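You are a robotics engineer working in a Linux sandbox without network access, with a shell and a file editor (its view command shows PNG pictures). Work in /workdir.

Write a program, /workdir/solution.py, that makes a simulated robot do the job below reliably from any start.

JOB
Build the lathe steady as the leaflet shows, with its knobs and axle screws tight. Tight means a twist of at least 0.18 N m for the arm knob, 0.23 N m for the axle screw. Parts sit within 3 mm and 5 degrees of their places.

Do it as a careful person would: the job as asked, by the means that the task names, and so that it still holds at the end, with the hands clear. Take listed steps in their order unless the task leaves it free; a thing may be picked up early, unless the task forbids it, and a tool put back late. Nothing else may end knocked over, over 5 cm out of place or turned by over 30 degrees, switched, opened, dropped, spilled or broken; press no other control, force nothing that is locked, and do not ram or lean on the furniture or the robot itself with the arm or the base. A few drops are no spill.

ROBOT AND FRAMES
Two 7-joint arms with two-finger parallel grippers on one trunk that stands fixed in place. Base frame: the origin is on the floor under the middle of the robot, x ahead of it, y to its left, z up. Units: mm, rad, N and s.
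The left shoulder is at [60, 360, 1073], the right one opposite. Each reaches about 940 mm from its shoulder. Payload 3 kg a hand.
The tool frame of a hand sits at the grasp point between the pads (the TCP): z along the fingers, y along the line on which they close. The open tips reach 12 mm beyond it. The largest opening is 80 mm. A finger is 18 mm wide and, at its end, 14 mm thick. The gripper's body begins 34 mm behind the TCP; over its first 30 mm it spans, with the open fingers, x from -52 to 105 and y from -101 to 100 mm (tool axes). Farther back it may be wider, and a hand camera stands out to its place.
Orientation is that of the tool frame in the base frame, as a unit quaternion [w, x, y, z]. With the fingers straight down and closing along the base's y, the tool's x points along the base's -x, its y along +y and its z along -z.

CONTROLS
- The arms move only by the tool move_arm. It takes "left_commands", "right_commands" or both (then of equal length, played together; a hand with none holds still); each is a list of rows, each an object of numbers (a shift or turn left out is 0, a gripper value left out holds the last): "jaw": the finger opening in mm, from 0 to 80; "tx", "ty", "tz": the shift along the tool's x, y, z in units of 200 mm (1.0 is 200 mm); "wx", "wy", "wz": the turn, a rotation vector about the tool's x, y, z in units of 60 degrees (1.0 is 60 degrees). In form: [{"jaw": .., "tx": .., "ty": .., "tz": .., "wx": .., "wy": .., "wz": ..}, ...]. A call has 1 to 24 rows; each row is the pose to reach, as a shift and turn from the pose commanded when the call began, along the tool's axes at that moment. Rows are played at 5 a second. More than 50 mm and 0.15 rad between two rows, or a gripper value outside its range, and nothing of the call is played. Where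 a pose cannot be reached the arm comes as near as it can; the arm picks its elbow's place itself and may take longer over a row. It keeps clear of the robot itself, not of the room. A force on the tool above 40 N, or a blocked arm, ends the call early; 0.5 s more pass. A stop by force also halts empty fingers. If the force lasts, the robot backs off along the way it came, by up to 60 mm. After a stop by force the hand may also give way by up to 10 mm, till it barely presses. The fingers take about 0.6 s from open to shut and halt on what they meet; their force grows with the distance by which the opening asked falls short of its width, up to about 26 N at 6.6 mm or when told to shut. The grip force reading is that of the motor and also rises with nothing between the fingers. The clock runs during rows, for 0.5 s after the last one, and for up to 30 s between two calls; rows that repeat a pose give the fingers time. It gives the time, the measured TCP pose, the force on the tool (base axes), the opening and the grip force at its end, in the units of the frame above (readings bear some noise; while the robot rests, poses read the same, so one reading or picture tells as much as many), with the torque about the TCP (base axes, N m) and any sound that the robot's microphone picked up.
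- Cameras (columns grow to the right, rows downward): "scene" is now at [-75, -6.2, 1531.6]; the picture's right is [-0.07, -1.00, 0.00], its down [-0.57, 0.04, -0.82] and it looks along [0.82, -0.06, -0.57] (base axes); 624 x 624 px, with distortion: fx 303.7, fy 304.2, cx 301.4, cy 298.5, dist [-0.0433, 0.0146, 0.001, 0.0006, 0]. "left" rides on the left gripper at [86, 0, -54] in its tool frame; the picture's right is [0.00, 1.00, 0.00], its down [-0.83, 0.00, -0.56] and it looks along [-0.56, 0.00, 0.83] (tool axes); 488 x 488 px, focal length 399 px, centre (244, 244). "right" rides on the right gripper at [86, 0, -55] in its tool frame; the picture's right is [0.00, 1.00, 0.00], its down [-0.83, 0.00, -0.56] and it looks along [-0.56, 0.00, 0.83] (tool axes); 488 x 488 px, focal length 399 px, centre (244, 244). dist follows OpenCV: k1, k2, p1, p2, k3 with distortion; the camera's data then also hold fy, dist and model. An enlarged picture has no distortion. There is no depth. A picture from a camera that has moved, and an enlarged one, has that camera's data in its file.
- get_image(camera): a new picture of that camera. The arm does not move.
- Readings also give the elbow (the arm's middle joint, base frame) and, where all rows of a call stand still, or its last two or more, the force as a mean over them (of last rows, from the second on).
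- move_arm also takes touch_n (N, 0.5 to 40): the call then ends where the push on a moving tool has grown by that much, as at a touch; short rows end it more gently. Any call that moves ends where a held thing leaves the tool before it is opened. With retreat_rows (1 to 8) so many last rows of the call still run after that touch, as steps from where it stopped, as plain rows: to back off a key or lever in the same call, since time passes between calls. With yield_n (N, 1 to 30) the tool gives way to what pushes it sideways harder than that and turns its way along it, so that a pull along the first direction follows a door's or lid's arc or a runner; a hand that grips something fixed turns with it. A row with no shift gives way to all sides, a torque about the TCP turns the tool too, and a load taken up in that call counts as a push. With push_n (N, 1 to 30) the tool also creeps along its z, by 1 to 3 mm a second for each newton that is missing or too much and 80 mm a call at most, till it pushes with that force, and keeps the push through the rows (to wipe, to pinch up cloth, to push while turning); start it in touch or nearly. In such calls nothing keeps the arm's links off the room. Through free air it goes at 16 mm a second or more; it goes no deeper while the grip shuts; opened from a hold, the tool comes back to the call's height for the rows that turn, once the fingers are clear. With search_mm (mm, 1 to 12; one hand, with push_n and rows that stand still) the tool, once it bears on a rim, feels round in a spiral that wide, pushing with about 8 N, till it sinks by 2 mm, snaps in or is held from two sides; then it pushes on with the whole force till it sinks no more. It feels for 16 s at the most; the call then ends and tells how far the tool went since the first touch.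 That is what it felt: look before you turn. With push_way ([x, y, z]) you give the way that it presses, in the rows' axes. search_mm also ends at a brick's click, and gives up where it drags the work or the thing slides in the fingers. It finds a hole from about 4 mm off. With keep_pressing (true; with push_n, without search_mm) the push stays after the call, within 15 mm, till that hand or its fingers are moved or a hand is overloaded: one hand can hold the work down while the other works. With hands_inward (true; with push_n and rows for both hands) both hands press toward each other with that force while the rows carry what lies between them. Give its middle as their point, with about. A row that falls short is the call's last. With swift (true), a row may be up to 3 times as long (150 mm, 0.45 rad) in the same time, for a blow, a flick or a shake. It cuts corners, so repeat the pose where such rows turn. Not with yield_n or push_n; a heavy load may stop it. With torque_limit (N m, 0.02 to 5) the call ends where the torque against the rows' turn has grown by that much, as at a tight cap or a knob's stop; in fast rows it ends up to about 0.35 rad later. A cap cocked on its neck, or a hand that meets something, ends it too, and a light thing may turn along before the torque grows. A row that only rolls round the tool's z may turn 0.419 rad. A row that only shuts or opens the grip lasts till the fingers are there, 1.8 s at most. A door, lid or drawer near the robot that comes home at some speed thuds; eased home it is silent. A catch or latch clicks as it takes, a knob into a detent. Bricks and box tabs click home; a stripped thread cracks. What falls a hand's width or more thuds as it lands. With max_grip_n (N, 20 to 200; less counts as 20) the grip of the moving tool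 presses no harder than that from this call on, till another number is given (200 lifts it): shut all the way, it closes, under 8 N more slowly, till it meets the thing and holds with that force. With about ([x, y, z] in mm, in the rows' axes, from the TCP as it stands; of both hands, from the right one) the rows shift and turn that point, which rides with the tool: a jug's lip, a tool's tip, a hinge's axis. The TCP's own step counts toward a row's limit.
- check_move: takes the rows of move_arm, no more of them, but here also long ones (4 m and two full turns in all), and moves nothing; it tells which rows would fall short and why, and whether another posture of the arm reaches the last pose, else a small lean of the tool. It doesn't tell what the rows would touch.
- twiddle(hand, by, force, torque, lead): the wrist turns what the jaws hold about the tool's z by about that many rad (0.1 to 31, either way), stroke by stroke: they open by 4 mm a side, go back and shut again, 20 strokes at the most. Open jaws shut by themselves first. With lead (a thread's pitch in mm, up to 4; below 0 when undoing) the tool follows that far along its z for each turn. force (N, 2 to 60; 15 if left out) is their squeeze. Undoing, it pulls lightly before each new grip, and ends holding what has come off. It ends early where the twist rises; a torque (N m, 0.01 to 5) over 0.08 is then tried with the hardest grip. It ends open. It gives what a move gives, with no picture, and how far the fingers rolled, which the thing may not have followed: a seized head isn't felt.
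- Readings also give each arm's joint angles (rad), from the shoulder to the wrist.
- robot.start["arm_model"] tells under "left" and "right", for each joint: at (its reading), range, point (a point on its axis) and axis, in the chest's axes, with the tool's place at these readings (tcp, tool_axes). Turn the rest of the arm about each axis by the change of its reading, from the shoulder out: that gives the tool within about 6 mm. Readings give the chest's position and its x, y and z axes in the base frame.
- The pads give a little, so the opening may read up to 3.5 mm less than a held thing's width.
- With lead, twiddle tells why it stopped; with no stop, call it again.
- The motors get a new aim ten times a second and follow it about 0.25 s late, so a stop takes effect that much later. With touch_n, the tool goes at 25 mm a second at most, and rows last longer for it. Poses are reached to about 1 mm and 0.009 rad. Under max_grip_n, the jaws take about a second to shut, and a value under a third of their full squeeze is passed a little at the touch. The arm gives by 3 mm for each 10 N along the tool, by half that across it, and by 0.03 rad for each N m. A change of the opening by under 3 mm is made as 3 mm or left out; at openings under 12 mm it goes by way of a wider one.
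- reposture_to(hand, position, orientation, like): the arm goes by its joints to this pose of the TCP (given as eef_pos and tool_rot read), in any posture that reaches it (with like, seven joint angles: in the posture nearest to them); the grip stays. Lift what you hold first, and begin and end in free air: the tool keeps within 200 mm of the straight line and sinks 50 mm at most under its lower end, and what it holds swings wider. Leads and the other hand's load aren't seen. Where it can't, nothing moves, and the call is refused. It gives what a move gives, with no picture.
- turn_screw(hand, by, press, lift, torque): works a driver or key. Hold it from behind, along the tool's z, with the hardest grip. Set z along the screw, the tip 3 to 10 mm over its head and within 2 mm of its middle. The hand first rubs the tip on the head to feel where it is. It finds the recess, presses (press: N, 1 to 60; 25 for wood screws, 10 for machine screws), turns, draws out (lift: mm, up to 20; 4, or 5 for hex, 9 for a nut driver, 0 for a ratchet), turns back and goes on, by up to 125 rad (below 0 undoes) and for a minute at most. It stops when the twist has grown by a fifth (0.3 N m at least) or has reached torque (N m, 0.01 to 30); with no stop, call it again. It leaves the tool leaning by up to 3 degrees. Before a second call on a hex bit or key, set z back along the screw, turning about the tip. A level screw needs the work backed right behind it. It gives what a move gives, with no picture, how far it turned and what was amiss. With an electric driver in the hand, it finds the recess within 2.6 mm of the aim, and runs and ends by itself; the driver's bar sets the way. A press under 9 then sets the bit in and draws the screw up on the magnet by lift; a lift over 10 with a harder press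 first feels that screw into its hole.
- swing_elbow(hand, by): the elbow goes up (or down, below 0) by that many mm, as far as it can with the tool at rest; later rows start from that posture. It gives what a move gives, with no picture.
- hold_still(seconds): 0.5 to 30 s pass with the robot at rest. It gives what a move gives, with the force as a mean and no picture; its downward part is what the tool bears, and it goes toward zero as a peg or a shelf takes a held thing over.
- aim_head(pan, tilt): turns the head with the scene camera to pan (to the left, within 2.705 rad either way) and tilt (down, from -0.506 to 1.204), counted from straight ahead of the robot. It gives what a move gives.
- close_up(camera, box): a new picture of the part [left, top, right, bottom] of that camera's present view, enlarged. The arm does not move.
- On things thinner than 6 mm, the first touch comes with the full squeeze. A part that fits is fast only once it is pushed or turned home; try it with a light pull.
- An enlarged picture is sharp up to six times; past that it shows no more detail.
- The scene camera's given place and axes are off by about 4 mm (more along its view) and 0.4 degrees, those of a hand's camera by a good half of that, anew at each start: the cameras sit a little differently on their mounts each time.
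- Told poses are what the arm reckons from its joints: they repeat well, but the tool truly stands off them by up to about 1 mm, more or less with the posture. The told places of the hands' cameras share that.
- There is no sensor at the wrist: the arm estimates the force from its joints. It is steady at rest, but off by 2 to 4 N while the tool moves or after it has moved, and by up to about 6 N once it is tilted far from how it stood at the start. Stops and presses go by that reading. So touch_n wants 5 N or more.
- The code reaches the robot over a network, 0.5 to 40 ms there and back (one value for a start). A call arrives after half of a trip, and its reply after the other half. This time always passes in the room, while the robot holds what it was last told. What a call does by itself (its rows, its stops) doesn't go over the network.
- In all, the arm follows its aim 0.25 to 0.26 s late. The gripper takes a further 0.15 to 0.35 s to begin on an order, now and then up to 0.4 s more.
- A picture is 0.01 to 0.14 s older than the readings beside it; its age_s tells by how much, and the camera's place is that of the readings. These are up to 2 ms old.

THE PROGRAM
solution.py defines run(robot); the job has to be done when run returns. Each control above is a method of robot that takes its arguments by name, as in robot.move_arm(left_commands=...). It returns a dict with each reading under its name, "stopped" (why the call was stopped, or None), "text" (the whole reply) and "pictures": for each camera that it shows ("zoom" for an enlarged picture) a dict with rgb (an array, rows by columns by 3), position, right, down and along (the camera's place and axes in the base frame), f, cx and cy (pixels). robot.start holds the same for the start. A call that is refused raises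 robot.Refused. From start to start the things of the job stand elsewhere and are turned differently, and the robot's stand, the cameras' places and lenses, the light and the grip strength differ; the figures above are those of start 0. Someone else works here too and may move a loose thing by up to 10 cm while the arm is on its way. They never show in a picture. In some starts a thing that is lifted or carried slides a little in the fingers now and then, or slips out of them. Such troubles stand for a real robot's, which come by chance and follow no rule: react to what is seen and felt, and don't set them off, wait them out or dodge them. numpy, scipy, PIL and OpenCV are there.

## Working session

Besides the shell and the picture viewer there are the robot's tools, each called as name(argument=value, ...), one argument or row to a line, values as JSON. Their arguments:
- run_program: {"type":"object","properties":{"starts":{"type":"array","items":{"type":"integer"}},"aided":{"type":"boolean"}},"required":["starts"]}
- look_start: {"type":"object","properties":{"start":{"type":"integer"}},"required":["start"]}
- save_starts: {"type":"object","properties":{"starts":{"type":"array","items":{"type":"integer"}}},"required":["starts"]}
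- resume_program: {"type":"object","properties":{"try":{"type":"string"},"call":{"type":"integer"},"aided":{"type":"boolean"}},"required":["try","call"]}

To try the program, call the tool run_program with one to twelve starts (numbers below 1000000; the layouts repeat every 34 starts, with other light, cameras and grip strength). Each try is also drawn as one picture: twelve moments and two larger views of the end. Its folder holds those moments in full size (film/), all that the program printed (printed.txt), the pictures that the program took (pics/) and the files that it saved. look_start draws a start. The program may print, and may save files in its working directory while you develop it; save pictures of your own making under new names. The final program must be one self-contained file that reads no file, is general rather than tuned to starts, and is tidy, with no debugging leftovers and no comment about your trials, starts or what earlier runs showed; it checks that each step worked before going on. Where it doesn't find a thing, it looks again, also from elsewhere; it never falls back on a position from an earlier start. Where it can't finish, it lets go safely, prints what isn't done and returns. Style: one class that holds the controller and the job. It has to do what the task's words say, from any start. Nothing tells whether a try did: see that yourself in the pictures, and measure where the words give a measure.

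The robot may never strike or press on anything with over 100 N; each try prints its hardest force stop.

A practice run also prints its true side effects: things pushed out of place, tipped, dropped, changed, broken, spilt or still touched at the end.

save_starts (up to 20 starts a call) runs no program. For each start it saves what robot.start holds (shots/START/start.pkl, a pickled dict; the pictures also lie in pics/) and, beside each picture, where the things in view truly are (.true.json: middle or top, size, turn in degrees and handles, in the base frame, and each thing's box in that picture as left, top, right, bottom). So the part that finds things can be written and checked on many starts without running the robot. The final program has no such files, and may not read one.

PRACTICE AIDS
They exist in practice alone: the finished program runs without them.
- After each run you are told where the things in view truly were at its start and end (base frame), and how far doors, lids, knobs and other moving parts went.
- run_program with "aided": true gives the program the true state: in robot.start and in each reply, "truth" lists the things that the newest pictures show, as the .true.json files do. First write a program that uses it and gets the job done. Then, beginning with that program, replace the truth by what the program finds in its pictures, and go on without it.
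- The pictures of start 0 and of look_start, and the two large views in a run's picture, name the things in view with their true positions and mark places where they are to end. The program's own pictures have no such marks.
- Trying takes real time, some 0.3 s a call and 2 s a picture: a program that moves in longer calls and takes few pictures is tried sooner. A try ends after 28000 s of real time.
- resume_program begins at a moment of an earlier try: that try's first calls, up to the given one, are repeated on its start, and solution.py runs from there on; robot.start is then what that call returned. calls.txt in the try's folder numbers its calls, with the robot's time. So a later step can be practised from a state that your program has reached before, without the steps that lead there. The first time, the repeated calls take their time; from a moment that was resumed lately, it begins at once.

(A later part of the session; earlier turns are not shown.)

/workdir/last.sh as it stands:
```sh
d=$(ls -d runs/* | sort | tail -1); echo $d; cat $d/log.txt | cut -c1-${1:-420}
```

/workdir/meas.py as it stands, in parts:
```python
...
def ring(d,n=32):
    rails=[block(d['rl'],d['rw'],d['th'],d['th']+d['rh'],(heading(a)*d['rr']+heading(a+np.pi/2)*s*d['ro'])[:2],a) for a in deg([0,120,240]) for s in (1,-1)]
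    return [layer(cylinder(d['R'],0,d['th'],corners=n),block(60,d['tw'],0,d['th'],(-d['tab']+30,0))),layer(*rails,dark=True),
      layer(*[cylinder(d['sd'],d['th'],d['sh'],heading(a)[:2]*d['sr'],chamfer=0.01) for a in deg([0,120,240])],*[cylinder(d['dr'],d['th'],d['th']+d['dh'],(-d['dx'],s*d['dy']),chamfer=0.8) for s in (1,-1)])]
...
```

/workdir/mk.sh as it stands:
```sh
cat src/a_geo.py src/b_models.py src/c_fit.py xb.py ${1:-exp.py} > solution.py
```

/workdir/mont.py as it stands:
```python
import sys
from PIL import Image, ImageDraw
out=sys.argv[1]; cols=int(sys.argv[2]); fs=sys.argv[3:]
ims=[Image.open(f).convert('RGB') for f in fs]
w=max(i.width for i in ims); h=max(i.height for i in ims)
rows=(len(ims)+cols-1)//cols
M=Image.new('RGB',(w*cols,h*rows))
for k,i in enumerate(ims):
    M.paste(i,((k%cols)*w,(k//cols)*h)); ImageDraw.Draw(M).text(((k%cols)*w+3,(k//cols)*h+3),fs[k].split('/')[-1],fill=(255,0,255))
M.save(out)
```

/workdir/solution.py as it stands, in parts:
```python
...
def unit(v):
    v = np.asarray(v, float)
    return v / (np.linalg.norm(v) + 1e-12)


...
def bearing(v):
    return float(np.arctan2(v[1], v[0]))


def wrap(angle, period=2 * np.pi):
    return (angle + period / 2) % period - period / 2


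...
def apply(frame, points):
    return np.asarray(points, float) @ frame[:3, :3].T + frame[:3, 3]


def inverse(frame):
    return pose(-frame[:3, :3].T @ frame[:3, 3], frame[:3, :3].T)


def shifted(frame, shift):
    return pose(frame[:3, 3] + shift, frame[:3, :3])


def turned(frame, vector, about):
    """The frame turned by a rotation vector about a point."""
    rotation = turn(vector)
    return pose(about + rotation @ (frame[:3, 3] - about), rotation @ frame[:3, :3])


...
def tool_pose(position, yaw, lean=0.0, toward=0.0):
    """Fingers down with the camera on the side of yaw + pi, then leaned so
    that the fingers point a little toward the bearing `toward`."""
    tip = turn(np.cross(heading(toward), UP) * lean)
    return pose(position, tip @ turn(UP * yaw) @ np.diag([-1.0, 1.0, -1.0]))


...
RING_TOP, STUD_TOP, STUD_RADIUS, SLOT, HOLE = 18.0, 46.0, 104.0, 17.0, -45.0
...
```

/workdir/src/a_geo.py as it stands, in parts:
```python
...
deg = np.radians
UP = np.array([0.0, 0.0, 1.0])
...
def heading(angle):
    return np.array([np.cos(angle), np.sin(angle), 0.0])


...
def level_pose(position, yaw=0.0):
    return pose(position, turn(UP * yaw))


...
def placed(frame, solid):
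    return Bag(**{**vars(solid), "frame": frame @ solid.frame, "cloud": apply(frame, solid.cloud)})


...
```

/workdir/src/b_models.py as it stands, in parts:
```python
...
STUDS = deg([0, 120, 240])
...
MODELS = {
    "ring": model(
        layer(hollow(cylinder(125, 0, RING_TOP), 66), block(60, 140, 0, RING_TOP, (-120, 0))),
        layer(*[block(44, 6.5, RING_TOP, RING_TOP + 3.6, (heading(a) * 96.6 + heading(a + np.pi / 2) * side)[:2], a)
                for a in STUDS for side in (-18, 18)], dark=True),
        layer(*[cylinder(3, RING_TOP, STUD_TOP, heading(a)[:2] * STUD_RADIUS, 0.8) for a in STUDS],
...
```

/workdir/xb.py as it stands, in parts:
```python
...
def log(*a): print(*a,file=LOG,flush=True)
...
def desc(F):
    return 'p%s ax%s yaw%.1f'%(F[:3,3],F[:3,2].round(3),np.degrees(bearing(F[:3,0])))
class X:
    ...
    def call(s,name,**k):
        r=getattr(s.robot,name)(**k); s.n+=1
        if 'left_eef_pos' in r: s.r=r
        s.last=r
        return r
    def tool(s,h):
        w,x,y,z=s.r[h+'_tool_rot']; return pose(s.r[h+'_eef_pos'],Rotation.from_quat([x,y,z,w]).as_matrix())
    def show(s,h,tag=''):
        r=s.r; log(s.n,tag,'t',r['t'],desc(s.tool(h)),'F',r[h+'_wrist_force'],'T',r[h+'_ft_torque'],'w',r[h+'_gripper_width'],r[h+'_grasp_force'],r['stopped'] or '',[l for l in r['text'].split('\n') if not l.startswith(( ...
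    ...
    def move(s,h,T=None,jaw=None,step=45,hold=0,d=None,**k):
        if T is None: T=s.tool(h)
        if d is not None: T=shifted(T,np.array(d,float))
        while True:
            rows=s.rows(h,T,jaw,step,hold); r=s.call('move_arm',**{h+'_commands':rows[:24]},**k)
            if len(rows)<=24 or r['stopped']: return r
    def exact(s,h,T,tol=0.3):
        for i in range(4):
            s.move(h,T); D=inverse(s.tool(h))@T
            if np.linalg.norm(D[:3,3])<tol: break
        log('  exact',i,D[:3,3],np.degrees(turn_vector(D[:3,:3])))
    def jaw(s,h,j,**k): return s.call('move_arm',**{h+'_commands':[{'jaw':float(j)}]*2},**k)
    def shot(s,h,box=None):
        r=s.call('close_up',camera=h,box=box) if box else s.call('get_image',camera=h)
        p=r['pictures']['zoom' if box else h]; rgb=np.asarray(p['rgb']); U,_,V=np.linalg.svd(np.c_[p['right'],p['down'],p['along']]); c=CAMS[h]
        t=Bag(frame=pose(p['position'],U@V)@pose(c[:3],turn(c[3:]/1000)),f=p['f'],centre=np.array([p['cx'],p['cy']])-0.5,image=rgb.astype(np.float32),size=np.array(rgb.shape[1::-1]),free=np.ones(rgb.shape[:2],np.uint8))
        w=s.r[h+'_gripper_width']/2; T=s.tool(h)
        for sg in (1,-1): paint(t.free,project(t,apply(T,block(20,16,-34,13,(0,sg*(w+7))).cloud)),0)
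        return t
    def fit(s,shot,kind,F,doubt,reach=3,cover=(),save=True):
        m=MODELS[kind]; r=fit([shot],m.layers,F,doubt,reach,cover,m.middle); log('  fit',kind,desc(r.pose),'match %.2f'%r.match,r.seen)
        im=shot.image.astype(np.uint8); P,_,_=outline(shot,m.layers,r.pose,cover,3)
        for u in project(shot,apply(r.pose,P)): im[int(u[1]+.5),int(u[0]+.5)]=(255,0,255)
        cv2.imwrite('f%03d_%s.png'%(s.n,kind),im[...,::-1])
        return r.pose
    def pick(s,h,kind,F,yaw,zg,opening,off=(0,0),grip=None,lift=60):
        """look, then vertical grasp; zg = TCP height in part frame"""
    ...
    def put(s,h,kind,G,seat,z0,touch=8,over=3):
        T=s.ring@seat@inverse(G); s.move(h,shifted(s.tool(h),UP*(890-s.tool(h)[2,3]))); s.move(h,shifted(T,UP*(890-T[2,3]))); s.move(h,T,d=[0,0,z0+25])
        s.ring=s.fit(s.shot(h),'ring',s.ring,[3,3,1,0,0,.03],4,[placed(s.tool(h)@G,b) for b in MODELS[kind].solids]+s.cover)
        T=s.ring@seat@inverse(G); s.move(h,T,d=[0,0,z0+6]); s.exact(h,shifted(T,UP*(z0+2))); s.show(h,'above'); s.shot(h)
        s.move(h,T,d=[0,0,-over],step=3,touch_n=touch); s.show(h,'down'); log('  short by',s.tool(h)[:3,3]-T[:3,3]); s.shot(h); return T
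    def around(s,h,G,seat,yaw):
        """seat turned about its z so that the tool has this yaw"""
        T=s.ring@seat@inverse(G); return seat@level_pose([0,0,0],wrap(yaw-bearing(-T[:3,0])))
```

View /workdir/pics/m.png

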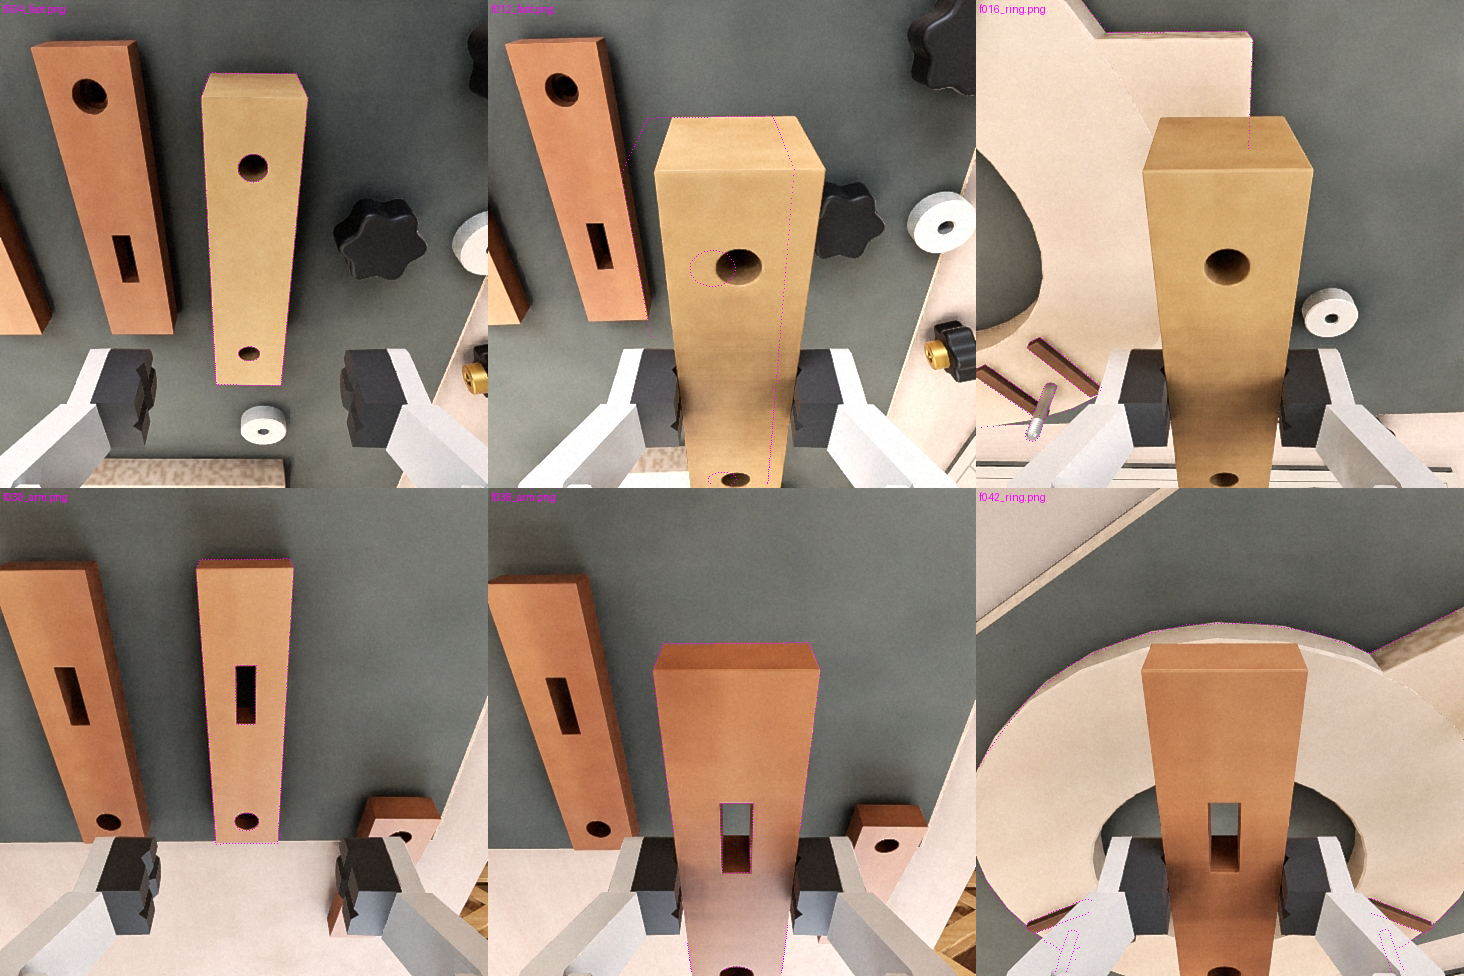

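```bash
cd /workdir && cat > exp.py <<'E'
def run(robot):
    s=X(robot); h='left'
    s.ring=level_pose([754,-64,748],-np.pi/2)
    armseat=level_pose(heading(STUDS[2])*87+UP*18,STUDS[2])
    G=s.pick(h,'arm',level_pose([695,275,749],deg(-90)),deg(90),16.7,48)
    s.put(h,'arm',G,armseat,28)
    s.jaw(h,45); s.move(h,d=[0,0,70])
    s.cover=[placed(s.ring@armseat,b) for b in MODELS['arm'].solids]
    G=s.pick(h,'washer',level_pose([811,132,748]),deg(-17),13.5,40)
    seat=s.around(h,G,level_pose(heading(STUDS[2])*104+UP*30),deg(-30))
    s.put(h,'washer',G,seat,16)
    s.jaw(h,40); s.show(h,'open'); s.move(h,d=[0,0,70]); s.shot(h)
    G=s.pick(h,'knob',level_pose([851,269,748],deg(-2)),deg(-2),19,42)
    seat=s.around(h,G,level_pose(heading(STUDS[2])*104+UP*39),deg(-30))
    s.put(h,'knob',G,seat,7)
    s.move(h,hold=3,push_n=5); s.show(h,'push')
    s.call('twiddle',hand=h,by=25,force=20,torque=0.24,lead=1.0); s.show(h,'twiddle'); s.shot(h)
    s.move(h,d=[0,0,70]); s.shot(h)
    G=s.pick(h,'foot',level_pose([804,264,749],deg(-91)),deg(-91),21,46)
    s.put(h,'foot',G,level_pose([-134,0,18],np.pi/2),16)
    s.move(h,hold=3,push_n=15); s.show(h,'push')
    s.jaw(h,45); s.show(h,'open'); s.move(h,d=[0,0,70]); s.shot(h)
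E
sh mk.sh
```

```text
(no output)
```

run_program(
  starts=[0],
  aided=true,
)

```text
start 0: the program ran to its end; ended at 157 s after 106 calls; force stops 0; side effects: none; picture: runs/013_start0/film.png
truly, at the start (base frame, mm): steady ring middle [755.0, -50.0, 772.0], turned -90.0 degrees; steady foot middle [804.0, 264.0, 764.0], turned 89.0 degrees; slotted arm middle [629.0, 373.0, 752.0], turned 88.0 degrees; clamp washer middle [592.0, 214.0, 750.0], turned 93.0 degrees; brass axle middle [751.0, -444.0, 764.0], turned -178.0 degrees; steady wheel middle [608.0, -292.0, 758.0], turned 27.0 degrees; slotted arm middle [695.0, 275.0, 755.0], turned -90.0 degrees; clamp washer middle [900.0, 260.0, 753.0], turned -52.0 degrees; brass axle middle [831.0, -323.0, 764.0], turned 82.0 degrees; steady wheel middle [719.0, -496.0, 749.0], turned 165.0 degrees; slotted arm middle [755.0, 275.0, 755.0], turned -90.0 degrees; clamp washer middle [811.0, 132.0, 753.0], turned -50.0 degrees; brass axle middle [826.0, -280.0, 764.0], turned -69.0 degrees; steady wheel middle [736.0, -310.0, 758.0], turned -134.0 degrees; arm knob middle [882.0, 332.0, 760.0], turned -11.0 degrees; axle screw middle [790.0, -481.0, 746.0], turned 155.0 degrees
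truly, at the end (base frame, mm): steady ring middle [753.0, -49.0, 772.0], turned -92.0 degrees; steady foot middle [757.0, 73.0, 782.0], turned 178.0 degrees; slotted arm middle [629.0, 373.0, 752.0], turned 88.0 degrees; clamp washer middle [592.0, 214.0, 750.0], turned 93.0 degrees; brass axle middle [751.0, -444.0, 764.0], turned -178.0 degrees; steady wheel middle [608.0, -292.0, 758.0], turned 27.0 degrees; slotted arm middle [680.0, -16.0, 773.0], turned 149.0 degrees; clamp washer middle [900.0, 260.0, 753.0], turned -52.0 degrees; brass axle middle [831.0, -323.0, 764.0], turned 82.0 degrees; steady wheel middle [719.0, -496.0, 749.0], turned 165.0 degrees; slotted arm middle [768.0, 275.0, 763.0], turned -91.0 degrees; clamp washer middle [664.0, -6.0, 783.0], turned -71.0 degrees; brass axle middle [826.0, -280.0, 764.0], turned -69.0 degrees; steady wheel middle [736.0, -310.0, 758.0], turned -134.0 degrees; arm knob middle [882.0, 332.0, 760.0], turned -11.0 degrees; axle screw middle [790.0, -481.0, 746.0], turned 155.0 degrees
```

```bash
cd /workdir && sh last.sh 600
```

```text
runs/013_start0
  fit arm p[695.03 272.83 748.11] ax[-0.  0.  1.] yaw-90.0 match 0.97 312
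  exact 3 [-0.13 -0.43  0.49] [0.   0.   0.09]
10 grip t 9.8 p[694.6 272.6 765.1] ax[ 0. -0. -1.] yaw-89.9 F [-0.1, 1.9, 0.0] T [-0.33, 0.01, 0.08] w 27.3 25.5  
  predicted p[-0.23  0.   16.99] ax[-0.  0. -1.] yaw0.1
  fit arm p[694.25 273.01 807.66] ax[0.01 0.   1.  ] yaw-90.0 match 0.95 263
  in hand   p[-0.91  0.05 17.24] ax[-0.   -0.01 -1.  ] yaw0.1
  fit ring p[753.77 -63.97 748.01] ax[-0. -0.  1.] yaw-90.2 match 0.59 366
  exact 3 [0.26 0.63 0.45] [-0.25 -0.35 -0.1 ]
21 above t 19.6 p[677.7 -20.3 813.7] ax[-0.01 -0.01 -1.  ] yaw149.8 F [0.2, 2.0, -1.1] T [-0.21, 0.02, 0.03] w 27.3 26.1  
23 down t 22.6 p[678.4 -19.9 786.7] ax[ 0.   -0.01 -1.  ] yaw150.3 F [0.2, 1.6, 0.0] T [-0.09, 0.04, 0.09] w 27.3 25.6 stopped in row 12 (left hand): the force on the tool changed by as much as was asked; the commanded pose now lies on the row's line, as far along as the tool got 
  short by [ 0.62 -0.27  3.45]
  fit washer p[809.36 130.71 748.6 ] ax[-0. -0.  1.] yaw0.0 match 0.99 90
  exact 0 [-0.19  0.27 -0.3 ] [ 0.19 -0.26  0.2 ]
33 grip t 31.1 p[809.1 130.6 761.8] ax[-0.    0.01 -1.  ] yaw163.2 F [-0.5, 0.7, -0.3] T [-0.27, 0.03, 0.08] w 24.3 26.0  
  predicted p[-0.28  0.   13.2 ] ax[ 0.01  0.   -1.  ] yaw163.2
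  fit washer p[809.16 129.59 807.81] ax[-0.01 -0.01  1.  ] yaw-0.3 match 0.97 82
  in hand   p[-0.97 -1.04 12.98] ax[ 0.01 -0.01 -1.  ] yaw163.5
  fit ring p[753.34 -64.55 748.13] ax[ 0. -0.  1.] yaw-90.3 match 0.61 382
  exact 3 [-0.98  0.33 -0.63] [ 0.   -0.26  0.07]
44 above t 39.0 p[662.4 -10.5 808.5] ax[-0.02 -0.   -1.  ] yaw150.0 F [0.5, -0.4, -0.5] T [-0.03, 0.0, -0.1] w 24.3 26.0  
46 down t 40.9 p[663.6 -10.8 795.2] ax[-0.02 -0.   -1.  ] yaw150.0 F [0.5, -0.4, -0.1] T [-0.05, 0.02, 0.06] w 24.3 26.4 stopped in row 7 (left hand): the force on the tool changed by as much as was asked; the commanded pose now lies on the row's line, as far along as the tool got 
  short by [ 0.18 -0.1   4.09]
48 open t 42.2 p[663.5 -10.8 795.2] ax[-0.02 -0.   -1.  ] yaw150.0 F [0.0, -0.5, -0.2] T [-0.05, -0.04, 0.04] w 40.2 0.1  
  fit knob p[850.05 267.21 747.19] ax[-0.  0.  1.] yaw-1.5 match 0.75 91
  exact 3 [-0.06 -0.19 -1.09] [0.12 0.23 0.11]
60 grip t 54.0 p[850.2 267.1 765.6] ax[ 0.  0. -1.] yaw178.6 F [-0.1, 0.2, -1.2] T [-0.18, 0.0, 0.01] w 27.3 26.2  
  predicted p[ 0.23  0.   18.41] ax[-0.  0. -1.] yaw-179.9
  fit knob p[849.7  266.62 808.01] ax[-0.01 -0.01  1.  ] yaw-1.7 match 0.87 86
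  in hand   p[ 0.66 -0.53 18.29] ax[ 0.   -0.01 -1.  ] yaw-179.7
  fit ring p[753.38 -64.36 747.33] ax[ 0. -0.  1.] yaw-90.2 match 0.62 400
  exact 3 [ 0.26 -0.2   0.39] [-0.11 -0.07  0.05]
71 above t 62.8 p[664.8 -11.7 814. ] ax[-0.01 -0.01 -1.  ] yaw150.1 F [0.2, 0.9, -1.5] T [-0.31, 0.0, 0.05] w 27.3 25.4  
73 down t 64.1 p[664.7 -11.7 810.8] ax[-0.01 -0.01 -1.  ] yaw150.1 F [0.0, 0.3, 0.4] T [-0.17, -0.15, 0.11] w 27.3 25.9 stopped in row 4 (left hand): the force on the tool changed by as much as was asked; the commanded pose now lies on the row's line, as far along as the tool got 
  short by [0.23 0.05 6.19]
75 push t 65.4 p[664.8 -11.7 810.8] ax[-0.01 -0.01 -1.  ] yaw150.1 F [-2.1, 1.8, 5.8] T [-0.17, -0.05, 0.12] w 27.3 25.8  
76 twiddle t 130.8 p[663.6  -7.  808.3] ax[-0.01 -0.   -1.  ] yaw-70.2 F [-0.4, 0.5, -1.2] T [-0.22, 0.08, 0.05] w 42.4 0.0  ['fingers rolled: 19.548', 'strokes: 7']
  fit foot p[803.31 263.55 748.29] ax[-0.  0.  1.] yaw-91.2 match 0.99 305
  exact 3 [-0.35 -0.47  3.51] [-0.16  0.16  0.02]
89 grip t 142.9 p[804.7 263.7 769. ] ax[ 0.02 -0.   -1.  ] yaw88.8 F [0.3, 3.2, 17.9] T [-0.18, 0.33, 0.07] w 27.8 26.0  
  predicted p[-0.09  0.   20.68] ax[-0.    0.02 -1.  ] yaw179.9
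  fit foot p[800.31 261.91 795.34] ax[-0.  0.  1.] yaw-91.4 match 0.98 193
  in hand   p[-0.45 -1.16 21.26] ax[-0.    0.01 -1.  ] yaw-179.9
  fit ring p[752.75 -64.51 747.16] ax[ 0. -0.  1.] yaw-91.3 match 0.75 253
  exact 2 [-0.02 -0.19 -0.02] [ 0.15 -0.12  0.01]
99 above t 151.6 p[755.2  70.7 804.4] ax[ 0.    0.01 -1.  ] yaw178.9 F [0.1, 0.5, -1.2] T [-0.15, 0.04, 0.09] w 27.8 26.3  
101 down t 152.9 p[755.4  70.8 802.8] ax[ 0.  0. -1.] yaw178.9 F [1.2, 0.8, -1.0] T [-0.16, 0.06, 0.09] w 27.8 26.1 stopped in row 4 (left hand): the force on the tool changed by as much as was asked; the commanded pose now lies on the row's line, as far along as the tool got 
  short by [ 0.18  0.29 16.38]
103 push t 154.2 p[757.7  71.3 797.7] ax[ 0.  0. -1.] yaw178.6 F [0.7, 3.0, 9.9] T [-0.02, 0.08, -0.09] w 27.8 26.1  
104 open t 155.9 p[757.7  71.4 797.6] ax[ 0.  0. -1.] yaw178.5 F [-0.1, 0.3, 0.7] T [-0.15, -0.04, 0.09] w 44.8 0.0  
```

```bash
cd /workdir && ls runs/013_start0/f*.png runs/013_start0/pics/*left.png| xargs -n1 basename | tr '\n' ' '; grep -n -i twiddle runs/013_start0/calls.txt; python3 mont.py pics/m.png 3 runs/013_start0/f035_washer.png runs/013_start0/f062_knob.png runs/013_start0/f091_foot.png $(ls runs/013_start0/pics/*left.png | sed -n '17,19p')
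```

```text
f004_arm.png f012_arm.png f016_ring.png f030_washer.png f035_washer.png f039_ring.png f054_knob.png f062_knob.png f066_ring.png f083_foot.png f091_foot.png f095_ring.png film.png 000_left.png 004_left.png 014_left.png 019_left.png 025_left.png 028_left.png 035_left.png 040_left.png 045_left.png 051_left.png 054_left.png 057_left.png 062_left.png 071_left.png 076_left.png 082_left.png 085_left.png 089_left.png 091_left.png 096_left.png 104_left.png 109_left.png 114_left.png 116_left.png 121_left.png 76:76 130.8 s twiddle
```

View /workdir/pics/m.png

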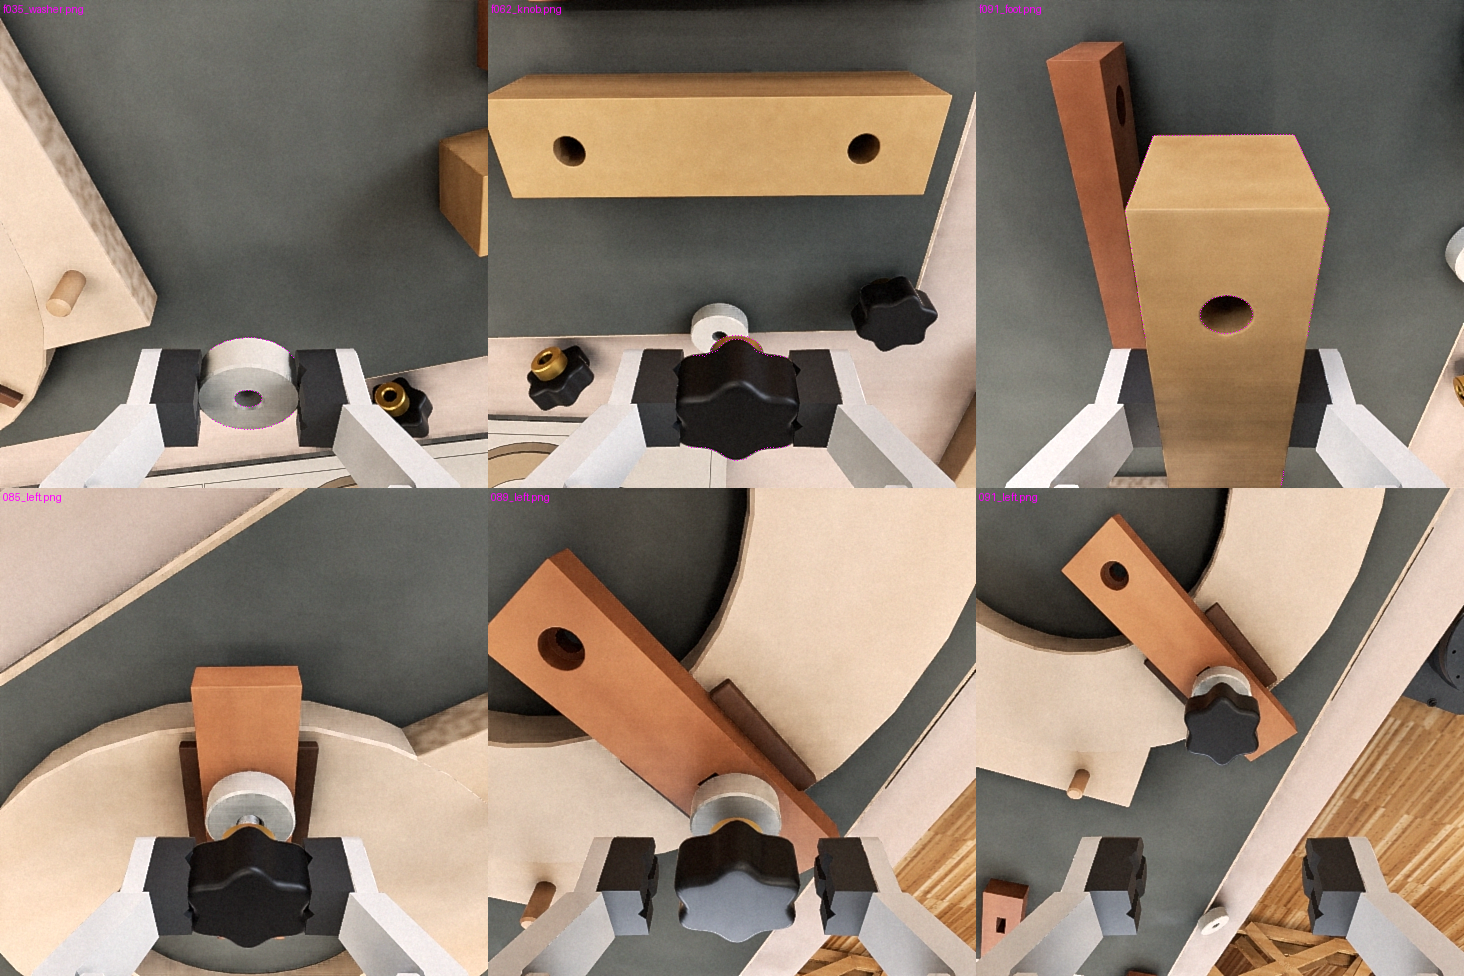

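```bash
cd /workdir
python3 - <<'E'
s=open('/workdir/xb.py').read()
s=s.replace("""        for i in range(4):
            s.move(h,T); D=inverse(s.tool(h))@T
            if np.linalg.norm(D[:3,3])<tol: break
""","""        up=s.tool(h)[:3,3]-T[:3,3]
        for i in (0.5,0):
            s.move(h,T,d=unit(up)*min(np.linalg.norm(up),10)*i); D=inverse(s.tool(h))@T
""").replace("s.move(h,T,d=[0,0,z0+6]); s.exact","s.move(h,T,d=[0,0,z0+12]); s.exact")
open('/workdir/xb.py','w').write(s)
E
cat > exp.py <<'E'
import time
def run(robot):
    s=X(robot); h='left'
    for i in range(3):
        r=s.call('twiddle',hand=h,by=25,force=20,torque=0.24,lead=1.0); s.show(h,'twiddle'); log(r['text'][:200],{k:v for k,v in r.items() if not k.startswith(('left','right','chest','head','text','truth','pictures'))})
        if r['stopped']: break
    s.shot(h); s.move(h,d=[0,0,70])
    s.ring=s.fit(s.shot(h),'ring',level_pose([753,-64,748],deg(-92)),[6,6,1,0,0,.06],8)
    s.move(h,tool_pose([600,300,950],0))
    h='right'
    G=s.pick(h,'axle',level_pose([826,-280,748]),deg(30),27,26)
    armseat=level_pose(heading(STUDS[2])*87+UP*18,STUDS[2])
    s.move(h,shifted(s.tool(h),UP*(890-s.tool(h)[2,3])))
    s.move(h,tool_pose(apply(s.ring@armseat,[HOLE,0,100]),deg(0)))
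    arm=s.fit(s.shot(h),'arm',s.ring@armseat,[3,3,.5,0,0,.04],5,[placed(s.tool(h)@G,b) for b in MODELS['axle'].solids])
    G[1,3]=0
    T=arm@level_pose([HOLE,0,6])@inverse(G); T=turned(T,UP*wrap(0-bearing(-T[:3,0])),apply(arm,[HOLE,0,0]))
    s.move(h,T,d=[0,0,18]); s.exact(h,shifted(T,UP*8)); s.shot(h)
    s.move(h,T,d=[0,0,-3],step=3,touch_n=8); s.show(h,'down'); log('  short by',s.tool(h)[:3,3]-T[:3,3]); s.shot(h)
    r=s.move(h,hold=3,push_n=10,search_mm=4); s.show(h,'search');log('  short by',s.tool(h)[:3,3]-T[:3,3]); log({k:v for k,v in r.items() if not k.startswith(('left','right','chest','head','text','truth','pictures'))})
    s.jaw(h,30); s.move(h,d=[0,0,60]); s.shot(h)
    G=s.pick(h,'wheel',level_pose([608,-292,748]),deg(-60),17,52); G[1,3]=0
    T=arm@level_pose([HOLE,0,17])@inverse(G); T=turned(T,UP*wrap(0-bearing(-T[:3,0])),apply(arm,[HOLE,0,0]))
    s.move(h,shifted(s.tool(h),UP*(890-s.tool(h)[2,3]))); s.move(h,T,d=[0,0,80]); s.shot(h)
    s.move(h,T,d=[0,0,31]); s.exact(h,shifted(T,UP*21)); s.shot(h)
    s.move(h,T,d=[0,0,-3],step=3,touch_n=8); s.show(h,'down'); log('  short by',s.tool(h)[:3,3]-T[:3,3]); s.shot(h)
    r=s.move(h,hold=3,push_n=10,search_mm=4); s.show(h,'search');log('  short by',s.tool(h)[:3,3]-T[:3,3])
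    s.jaw(h,52); s.move(h,d=[0,0,60]); s.shot(h)
    log('arm',desc(arm))
E
sh mk.sh
```

```text
(no output)
```

resume_program(
  try="013_start0",
  call=76,
  aided=true,
)

```text
start 0: the program ran to its end; ended at 288 s after 52 calls; force stops 4, the hardest at 58 N; side effects: none; picture: runs/014_start0/film.png
truly, at the start (base frame, mm): steady ring middle [755.0, -50.0, 772.0], turned -90.0 degrees; steady foot middle [804.0, 264.0, 764.0], turned 89.0 degrees; slotted arm middle [629.0, 373.0, 752.0], turned 88.0 degrees; clamp washer middle [592.0, 214.0, 750.0], turned 93.0 degrees; brass axle middle [751.0, -444.0, 764.0], turned -178.0 degrees; steady wheel middle [608.0, -292.0, 758.0], turned 27.0 degrees; slotted arm middle [695.0, 275.0, 755.0], turned -90.0 degrees; clamp washer middle [900.0, 260.0, 753.0], turned -52.0 degrees; brass axle middle [831.0, -323.0, 764.0], turned 82.0 degrees; steady wheel middle [719.0, -496.0, 749.0], turned 165.0 degrees; slotted arm middle [755.0, 275.0, 755.0], turned -90.0 degrees; clamp washer middle [811.0, 132.0, 753.0], turned -50.0 degrees; brass axle middle [826.0, -280.0, 764.0], turned -69.0 degrees; steady wheel middle [736.0, -310.0, 758.0], turned -134.0 degrees; arm knob middle [882.0, 332.0, 760.0], turned -11.0 degrees; axle screw middle [790.0, -481.0, 746.0], turned 155.0 degrees
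truly, at the end (base frame, mm): steady ring middle [747.0, -46.0, 772.0], turned -94.0 degrees; steady foot middle [804.0, 264.0, 764.0], turned 89.0 degrees; slotted arm middle [629.0, 373.0, 752.0], turned 88.0 degrees; clamp washer middle [592.0, 214.0, 750.0], turned 93.0 degrees; steady wheel middle [715.0, -36.0, 788.0], turned 86.0 degrees; slotted arm middle [675.0, -11.0, 773.0], turned 147.0 degrees; clamp washer middle [900.0, 260.0, 753.0], turned -52.0 degrees; slotted arm middle [755.0, 275.0, 755.0], turned -90.0 degrees; clamp washer middle [659.0, 0.0, 783.0], turned -73.0 degrees; brass axle middle [826.0, -280.0, 764.0], turned -69.0 degrees; steady wheel middle [736.0, -310.0, 758.0], turned -134.0 degrees; arm knob middle [660.0, 0.0, 799.0], turned -57.0 degrees; arm knob middle [927.0, 177.0, 754.0], turned 105.0 degrees; lathe steady job board middle [755.0, -50.0, 767.0], turned -90.0 degrees; well rack middle [700.0, -105.0, 557.0], turned -90.0 degrees; box divider middle [630.0, -105.0, 555.0], turned -90.0 degrees
```

```bash
cd /workdir; sh last.sh 600
```

```text
runs/014_start0
1 twiddle t 192.1 p[660.3  -1.1 806.8] ax[-0.01  0.01 -1.  ] yaw-60.7 F [0.6, -0.9, -1.6] T [0.02, 0.03, -0.04] w 42.4 0.1  ['fingers rolled: 15.533', 'strokes: 6']
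t: 192.1
left_eef_pos: [660.3, -1.1, 806.8]
left_tool_rot: [-0.002, 0.863, -0.505, -0.008]
left_wrist_force: [0.6, -0.9, -1.6]
left_mean force: [0.07, -0.88, -1.7]
left_ft_torque: [0.02, 0.03, -0.04]
 {'stopped': None, 't': 192.1, 'fingers rolled': 15.533, 'strokes': 6}
2 twiddle t 216.9 p[660.2  -1.3 806.4] ax[-0.01  0.01 -1.  ] yaw3.0 F [0.9, 0.2, -1.2] T [-0.05, 0.15, 0.04] w 42.4 0.1 the twist at the wrist rose to the torque asked for ['fingers rolled: 2.478', 'strokes: 3', 'stopped: the twist at the wrist rose to the torque asked for']
t: 216.9
left_eef_pos: [660.2, -1.3, 806.4]
left_tool_rot: [-0.004, 1.0, 0.026, -0.007]
left_wrist_force: [0.9, 0.2, -1.2]
left_mean force: [0.8, 0.36, -1.22]
left_ft_torque: [-0.05, 0.15, 0.04]
left_ {'stopped': 'the twist at the wrist rose to the torque asked for', 't': 216.9, 'fingers rolled': 2.478, 'strokes': 3}
  fit ring p[746.47 -60.34 746.8 ] ax[-0.  0.  1.] yaw-94.1 match 0.72 335
  fit axle p[ 824.01 -280.71  747.81] ax[ 0. -0.  1.] yaw-0.0 match 0.80 79
  exact 0 [17.49  9.52 50.59] [-5.62  3.24 -0.65]
14 grip t 230.8 p[ 839.1 -277.4  827.5] ax[ 0.09 -0.04 -0.99] yaw-150.4 F [-1.3, 1.5, 4.7] T [-0.35, -0.34, 0.26] w 0.0 20.1  
  predicted p[19.18  0.   78.14] ax[-0.06 -0.08 -0.99] yaw-150.6
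  fit axle p[ 828.92 -290.3   806.53] ax[ 0.01 -0.    1.  ] yaw-0.1 match 0.08 87
  in hand   p[18.97  0.01 77.98] ax[-0.06 -0.08 -0.99] yaw-150.7
  fit arm p[674.13 -12.48 765.29] ax[-0.  0.  1.] yaw146.8 match 0.62 283
  exact 0 [-0.35 -0.53 -0.74] [-0.1  -0.2  -0.43]
24 down t 237.8 p[726.8 -30.9 847.1] ax[ 0.05 -0.08 -0.99] yaw-180.0 F [-0.5, 1.1, 0.9] T [-0.14, -0.42, 0.09] w 0.0 20.4  
  short by [ 0.5   0.08 -2.89]
26 search t 249.1 p[726.5 -36.1 792.6] ax[ 0.06 -0.07 -1.  ] yaw-177.9 F [-0.9, 1.5, -0.1] T [0.0, -0.12, 0.02] w 9.2 3.0 stopped in row 4 (right hand): the force on the tool passed its limit at 40 N (the readings are from after the stop); the commanded pose is now the measured one ['the right tool went since the first touch: [-3.3, -0.2, 0.3]']
  short by [  0.2   -5.12 -57.39]
{'stopped': 'stopped in row 4 (right hand): the force on the tool passed its limit at 40 N (the readings are from after the stop); the commanded pose is now the measured one', 't': 249.1, 'the right tool went since the first touch': [-3.3, -0.2, 0.3], 'stops so far': '4, the hardest at 58 N', 'stopped in row 4 (right hand)': 'the force on the tool passed its limit at 40 N (the readings are from after the stop); the commanded pose is now the measured one'}
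  fit wheel p[ 605.65 -292.04  748.31] ax[-0.  0.  1.] yaw-0.0 match 0.95 145
  exact 0 [ 0.09 -0.24 -0.31] [-0.14  0.21 -0.  ]
37 grip t 259.5 p[ 605.9 -292.1  765. ] ax[-0. -0. -1.] yaw120.0 F [-1.0, 1.3, 0.9] T [-0.07, -0.27, 0.17] w 37.3 25.7  
  predicted p[ 0.24  0.   16.69] ax[-0. -0. -1.] yaw120.0
  fit wheel p[ 604.08 -293.24  808.59] ax[-0.01  0.03  1.  ] yaw0.2 match 0.96 147
  in hand   p[ 0.08 -1.9  16.82] ax[ 0.03 -0.   -1.  ] yaw119.8
  exact 0 [-0.11 -0.29  0.6 ] [-0.1  -0.13 -0.35]
47 down t 268.0 p[712.7 -37.2 795.6] ax[-0.03  0.01 -1.  ] yaw-179.8 F [0.0, 0.3, -0.8] T [-0.12, -0.05, 0.22] w 37.3 25.6  
  short by [ 0.32 -0.11 -3.5 ]
49 search t 285.1 p[714.1 -35.7 794.9] ax[-0.03  0.01 -1.  ] yaw179.7 F [-1.4, 2.1, 6.1] T [-0.04, -0.03, 0.1] w 37.3 26.2  ['the right tool went since the first touch: [0.3, 0.7, -0.3]']
  short by [ 1.72  1.39 -4.2 ]
arm p[674.13 -12.48 765.29] ax[-0.  0.  1.] yaw146.8
```

```bash
cd /workdir && ls -l --time-style=full-iso runs/014_start0/ runs/014_start0/pics | awk '{print $7,$9}' | sort | sed -n '1,6p;20,22p;$p'; ls -l --time-style=full-iso runs/013_start0/ runs/012_start0 | awk '{print $7,$9}' | sort | sed -n '1,50p' | cut -c1-8,19- | tr '\n' ' '; cat runs/014_start0/printed.txt | head; nproc
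```

```text
 
 
 
 
 
00:00:00.000000000 094_left.json
00:00:00.000000000 122_right.json
00:00:00.000000000 122_right.png
00:00:00.000000000 126_right.json
02:53:52.934273259 film
          00:00:00 calls.txt 00:00:00 calls.txt 00:00:00 film.png 00:00:00 film.png 02:34:03 solution.py 02:34:03 printed.txt 02:35:25 f004_foot.png 02:35:34 f012_foot.png 02:35:38 f016_ring.png 02:36:01 f030_washer.png 02:36:16 f038_washer.png 02:36:21 f042_ring.png 02:36:37 f057_knob.png 02:36:43 f064_knob.png 02:36:50 f068_ring.png 02:37:03 log.txt 02:37:04 pics 02:37:51 film 02:38:44 solution.py 02:38:44 printed.txt 02:38:49 f004_arm.png 02:38:58 f012_arm.png 02:39:08 f016_ring.png 02:39:26 f030_washer.png 02:39:33 f035_washer.png 02:39:41 f039_ring.png 02:39:58 f054_knob.png 02:40:05 f062_knob.png 02:40:12 f066_ring.png 02:42:29 f083_foot.png 02:42:41 f091_foot.png 02:42:49 f095_ring.png 02:43:07 log.txt 02:43:09 pics 02:43:21 film 2
```

```bash
cd /workdir && for d in runs/008_*; do echo $d $(stat -c '%y' $d/solution.py | cut -c12-21) $(stat -c '%y' $d/pics | cut -c12-21) $(stat -c '%y' $d/film | cut -c12-21) $(tail -1 $d/calls.txt); done; ps aux | head -20
```

```text
runs/008_start1 02:12:03.6 02:12:15.6 02:12:22.4 8 10.9 s get_image
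runs/008_start10 02:12:36.7 02:12:51.8 02:12:57.3 8 11.8 s get_image
runs/008_start2 02:12:06.2 02:12:19.9 02:12:26.6 8 11.0 s get_image
runs/008_start3 02:12:59.3 02:13:11.2 02:13:17.9 8 10.9 s get_image
runs/008_start4 02:12:57.1 02:13:09.9 02:13:15.8 8 11.7 s get_image
runs/008_start5 02:12:29.4 02:12:41.8 02:12:49.5 8 9.6 s get_image
runs/008_start6 02:12:04.1 02:12:17.3 02:12:23.5 8 11.1 s get_image
runs/008_start7 02:12:33.9 02:12:46.6 02:12:53.6 8 12.0 s get_image
runs/008_start8 02:12:05.0 02:12:16.6 02:12:22.9 8 9.6 s get_image
runs/008_start9 02:12:37.7 02:12:48.9 02:12:54.6 8 11.5 s get_image
USER       PID %CPU %MEM    VSZ   RSS TTY      STAT START   TIME COMMAND
root         1  0.2  0.3  64812 12784 ?        S<Ll 01:54   0:08 /process_api --firecracker-init --addr 0.0.0.0:2024 --max-ws-buffer-size 32768 --block-local-connections --log-vsock-port 5002 --control-vsock-port 5001 --listen-vsock-port 2024 --tcp-readiness-only --auth-required
root         2  0.0  0.0      0     0 ?        S    01:54   0:00 [kthreadd]
root         3  0.0  0.0      0     0 ?        S    01:54   0:00 [pool_workqueue_release]
root         4  0.0  0.0      0     0 ?        I<   01:54   0:00 [kworker/R-rcu_gp]
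root         5  0.0  0.0      0     0 ?        I<   01:54   0:00 [kworker/R-sync_wq]
root         6  0.0  0.0      0     0 ?        I<   01:54   0:00 [kworker/R-kvfree_rcu_reclaim]
root         7  0.0  0.0      0     0 ?        I<   01:54   0:00 [kworker/R-slub_flushwq]
root         8  0.0  0.0      0     0 ?        I<   01:54   0:00 [kworker/R-netns]
root        10  0.0  0.0      0     0 ?        I<   01:54   0:00 [kworker/0:0H-kblockd]
root        11  0.0  0.0      0     0 ?        I    01:54   0:00 [kworker/0:1-events]
root        13  0.0  0.0      0     0 ?        I<   01:54   0:00 [kworker/R-mm_percpu_wq]
root        14  0.0  0.0      0     0 ?        S    01:54   0:00 [ksoftirqd/0]
root        15  0.0  0.0      0     0 ?        I    01:54   0:00 [rcu_preempt]
root        16  0.0  0.0      0     0 ?        S    01:54   0:00 [rcu_exp_par_gp_kthread_worker/0]
root        17  0.0  0.0      0     0 ?        S    01:54   0:00 [rcu_exp_gp_kthread_worker]
root        18  0.0  0.0      0     0 ?        S    01:54   0:00 [migration/0]
root        19  0.0  0.0      0     0 ?        I<   01:54   0:00 [kworker/R-vmap_drain]
root        20  0.0  0.0      0     0 ?        I<   01:54   0:00 [kworker/R-vmap_drain_helpers]
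root        21  0.0  0.0      0     0 ?        S    01:54   0:00 [cpuhp/0]
```

```bash
cd /workdir
python3 - <<'E'
from PIL import Image
import numpy as np
a=np.array(Image.open('runs/009_start0/pics/018_zoom.png').convert('RGB')).astype(float)
a=np.clip((a-25)*4.5,0,255).astype(np.uint8)
b=np.array(Image.open('runs/010_start0/pics/021_right.png').convert('RGB').crop((388,355,488,480)).resize((560,700),Image.BICUBIC)).astype(float)
b=np.clip(b*3.5,0,255).astype(np.uint8)
A=np.array(Image.fromarray(a[60:410,30:330]).resize((600,700),Image.BICUBIC))
Image.fromarray(np.hstack([A,b])).save('pics/m.png')
E
cat runs/009_start0/pics/018_zoom.json; grep -n "^1[0-9] " runs/009_start0/log.txt | cut -c1-200 | head -5
```

```text
{"position": [594.2, 269.8, 955.4], "right": [-0.0025, 1.0, -0.0015], "down": [0.8293, 0.0029, 0.559], "along": [0.559, 0.0001, -0.8293], "f": 1215.6, "cx": 744.2, "cy": -231.8, "age_s": 0.027}9:10 -0.2 t 8.6 [680.1, 271.2, 900.1] [-0.002, -0.001, 1.0, 0.0] F [0.3, 0.3, -0.6] T [-0.16, 0.18, 0.06] w 79.9 0.1  ["left joints allow a turn about the tool's z of: [4.363, -2.443]"]
10:11 -0.2 t 9.2 [680.0, 270.5, 900.1] [-0.002, -0.001, 1.0, 0.0] F [-0.6, 1.9, -0.3] T [-0.33, 0.11, 0.08] w 79.9 0.0  ["left joints allow a turn about the tool's z of: [4.363, -2.443]"]
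11:12 -0.2 t 9.9 [680.0, 270.5, 900.1] [-0.002, -0.001, 1.0, 0.0] F [-0.6, 1.9, -0.2] T [-0.32, 0.11, 0.08] w 79.9 0.0  ["left joints allow a turn about the tool's z of: [4.363, -2.443]"]
12:13 0.5 t 10.7 [680.0, 271.4, 899.8] [-0.002, -0.001, 1.0, 0.0] F [0.3, 0.6, -1.1] T [-0.2, 0.16, 0.07] w 79.9 0.0  ["left joints allow a turn about the tool's z of: [4.363, -2.443]"]
13:14 -0.5 t 11.3 [680.1, 270.5, 900.0] [-0.002, -0.001, 1.0, 0.0] F [0.2, 0.0, -0.7] T [-0.16, 0.19, 0.08] w 79.9 0.1  ["left joints allow a turn about the tool's z of: [4.363, -2.443]"]
```

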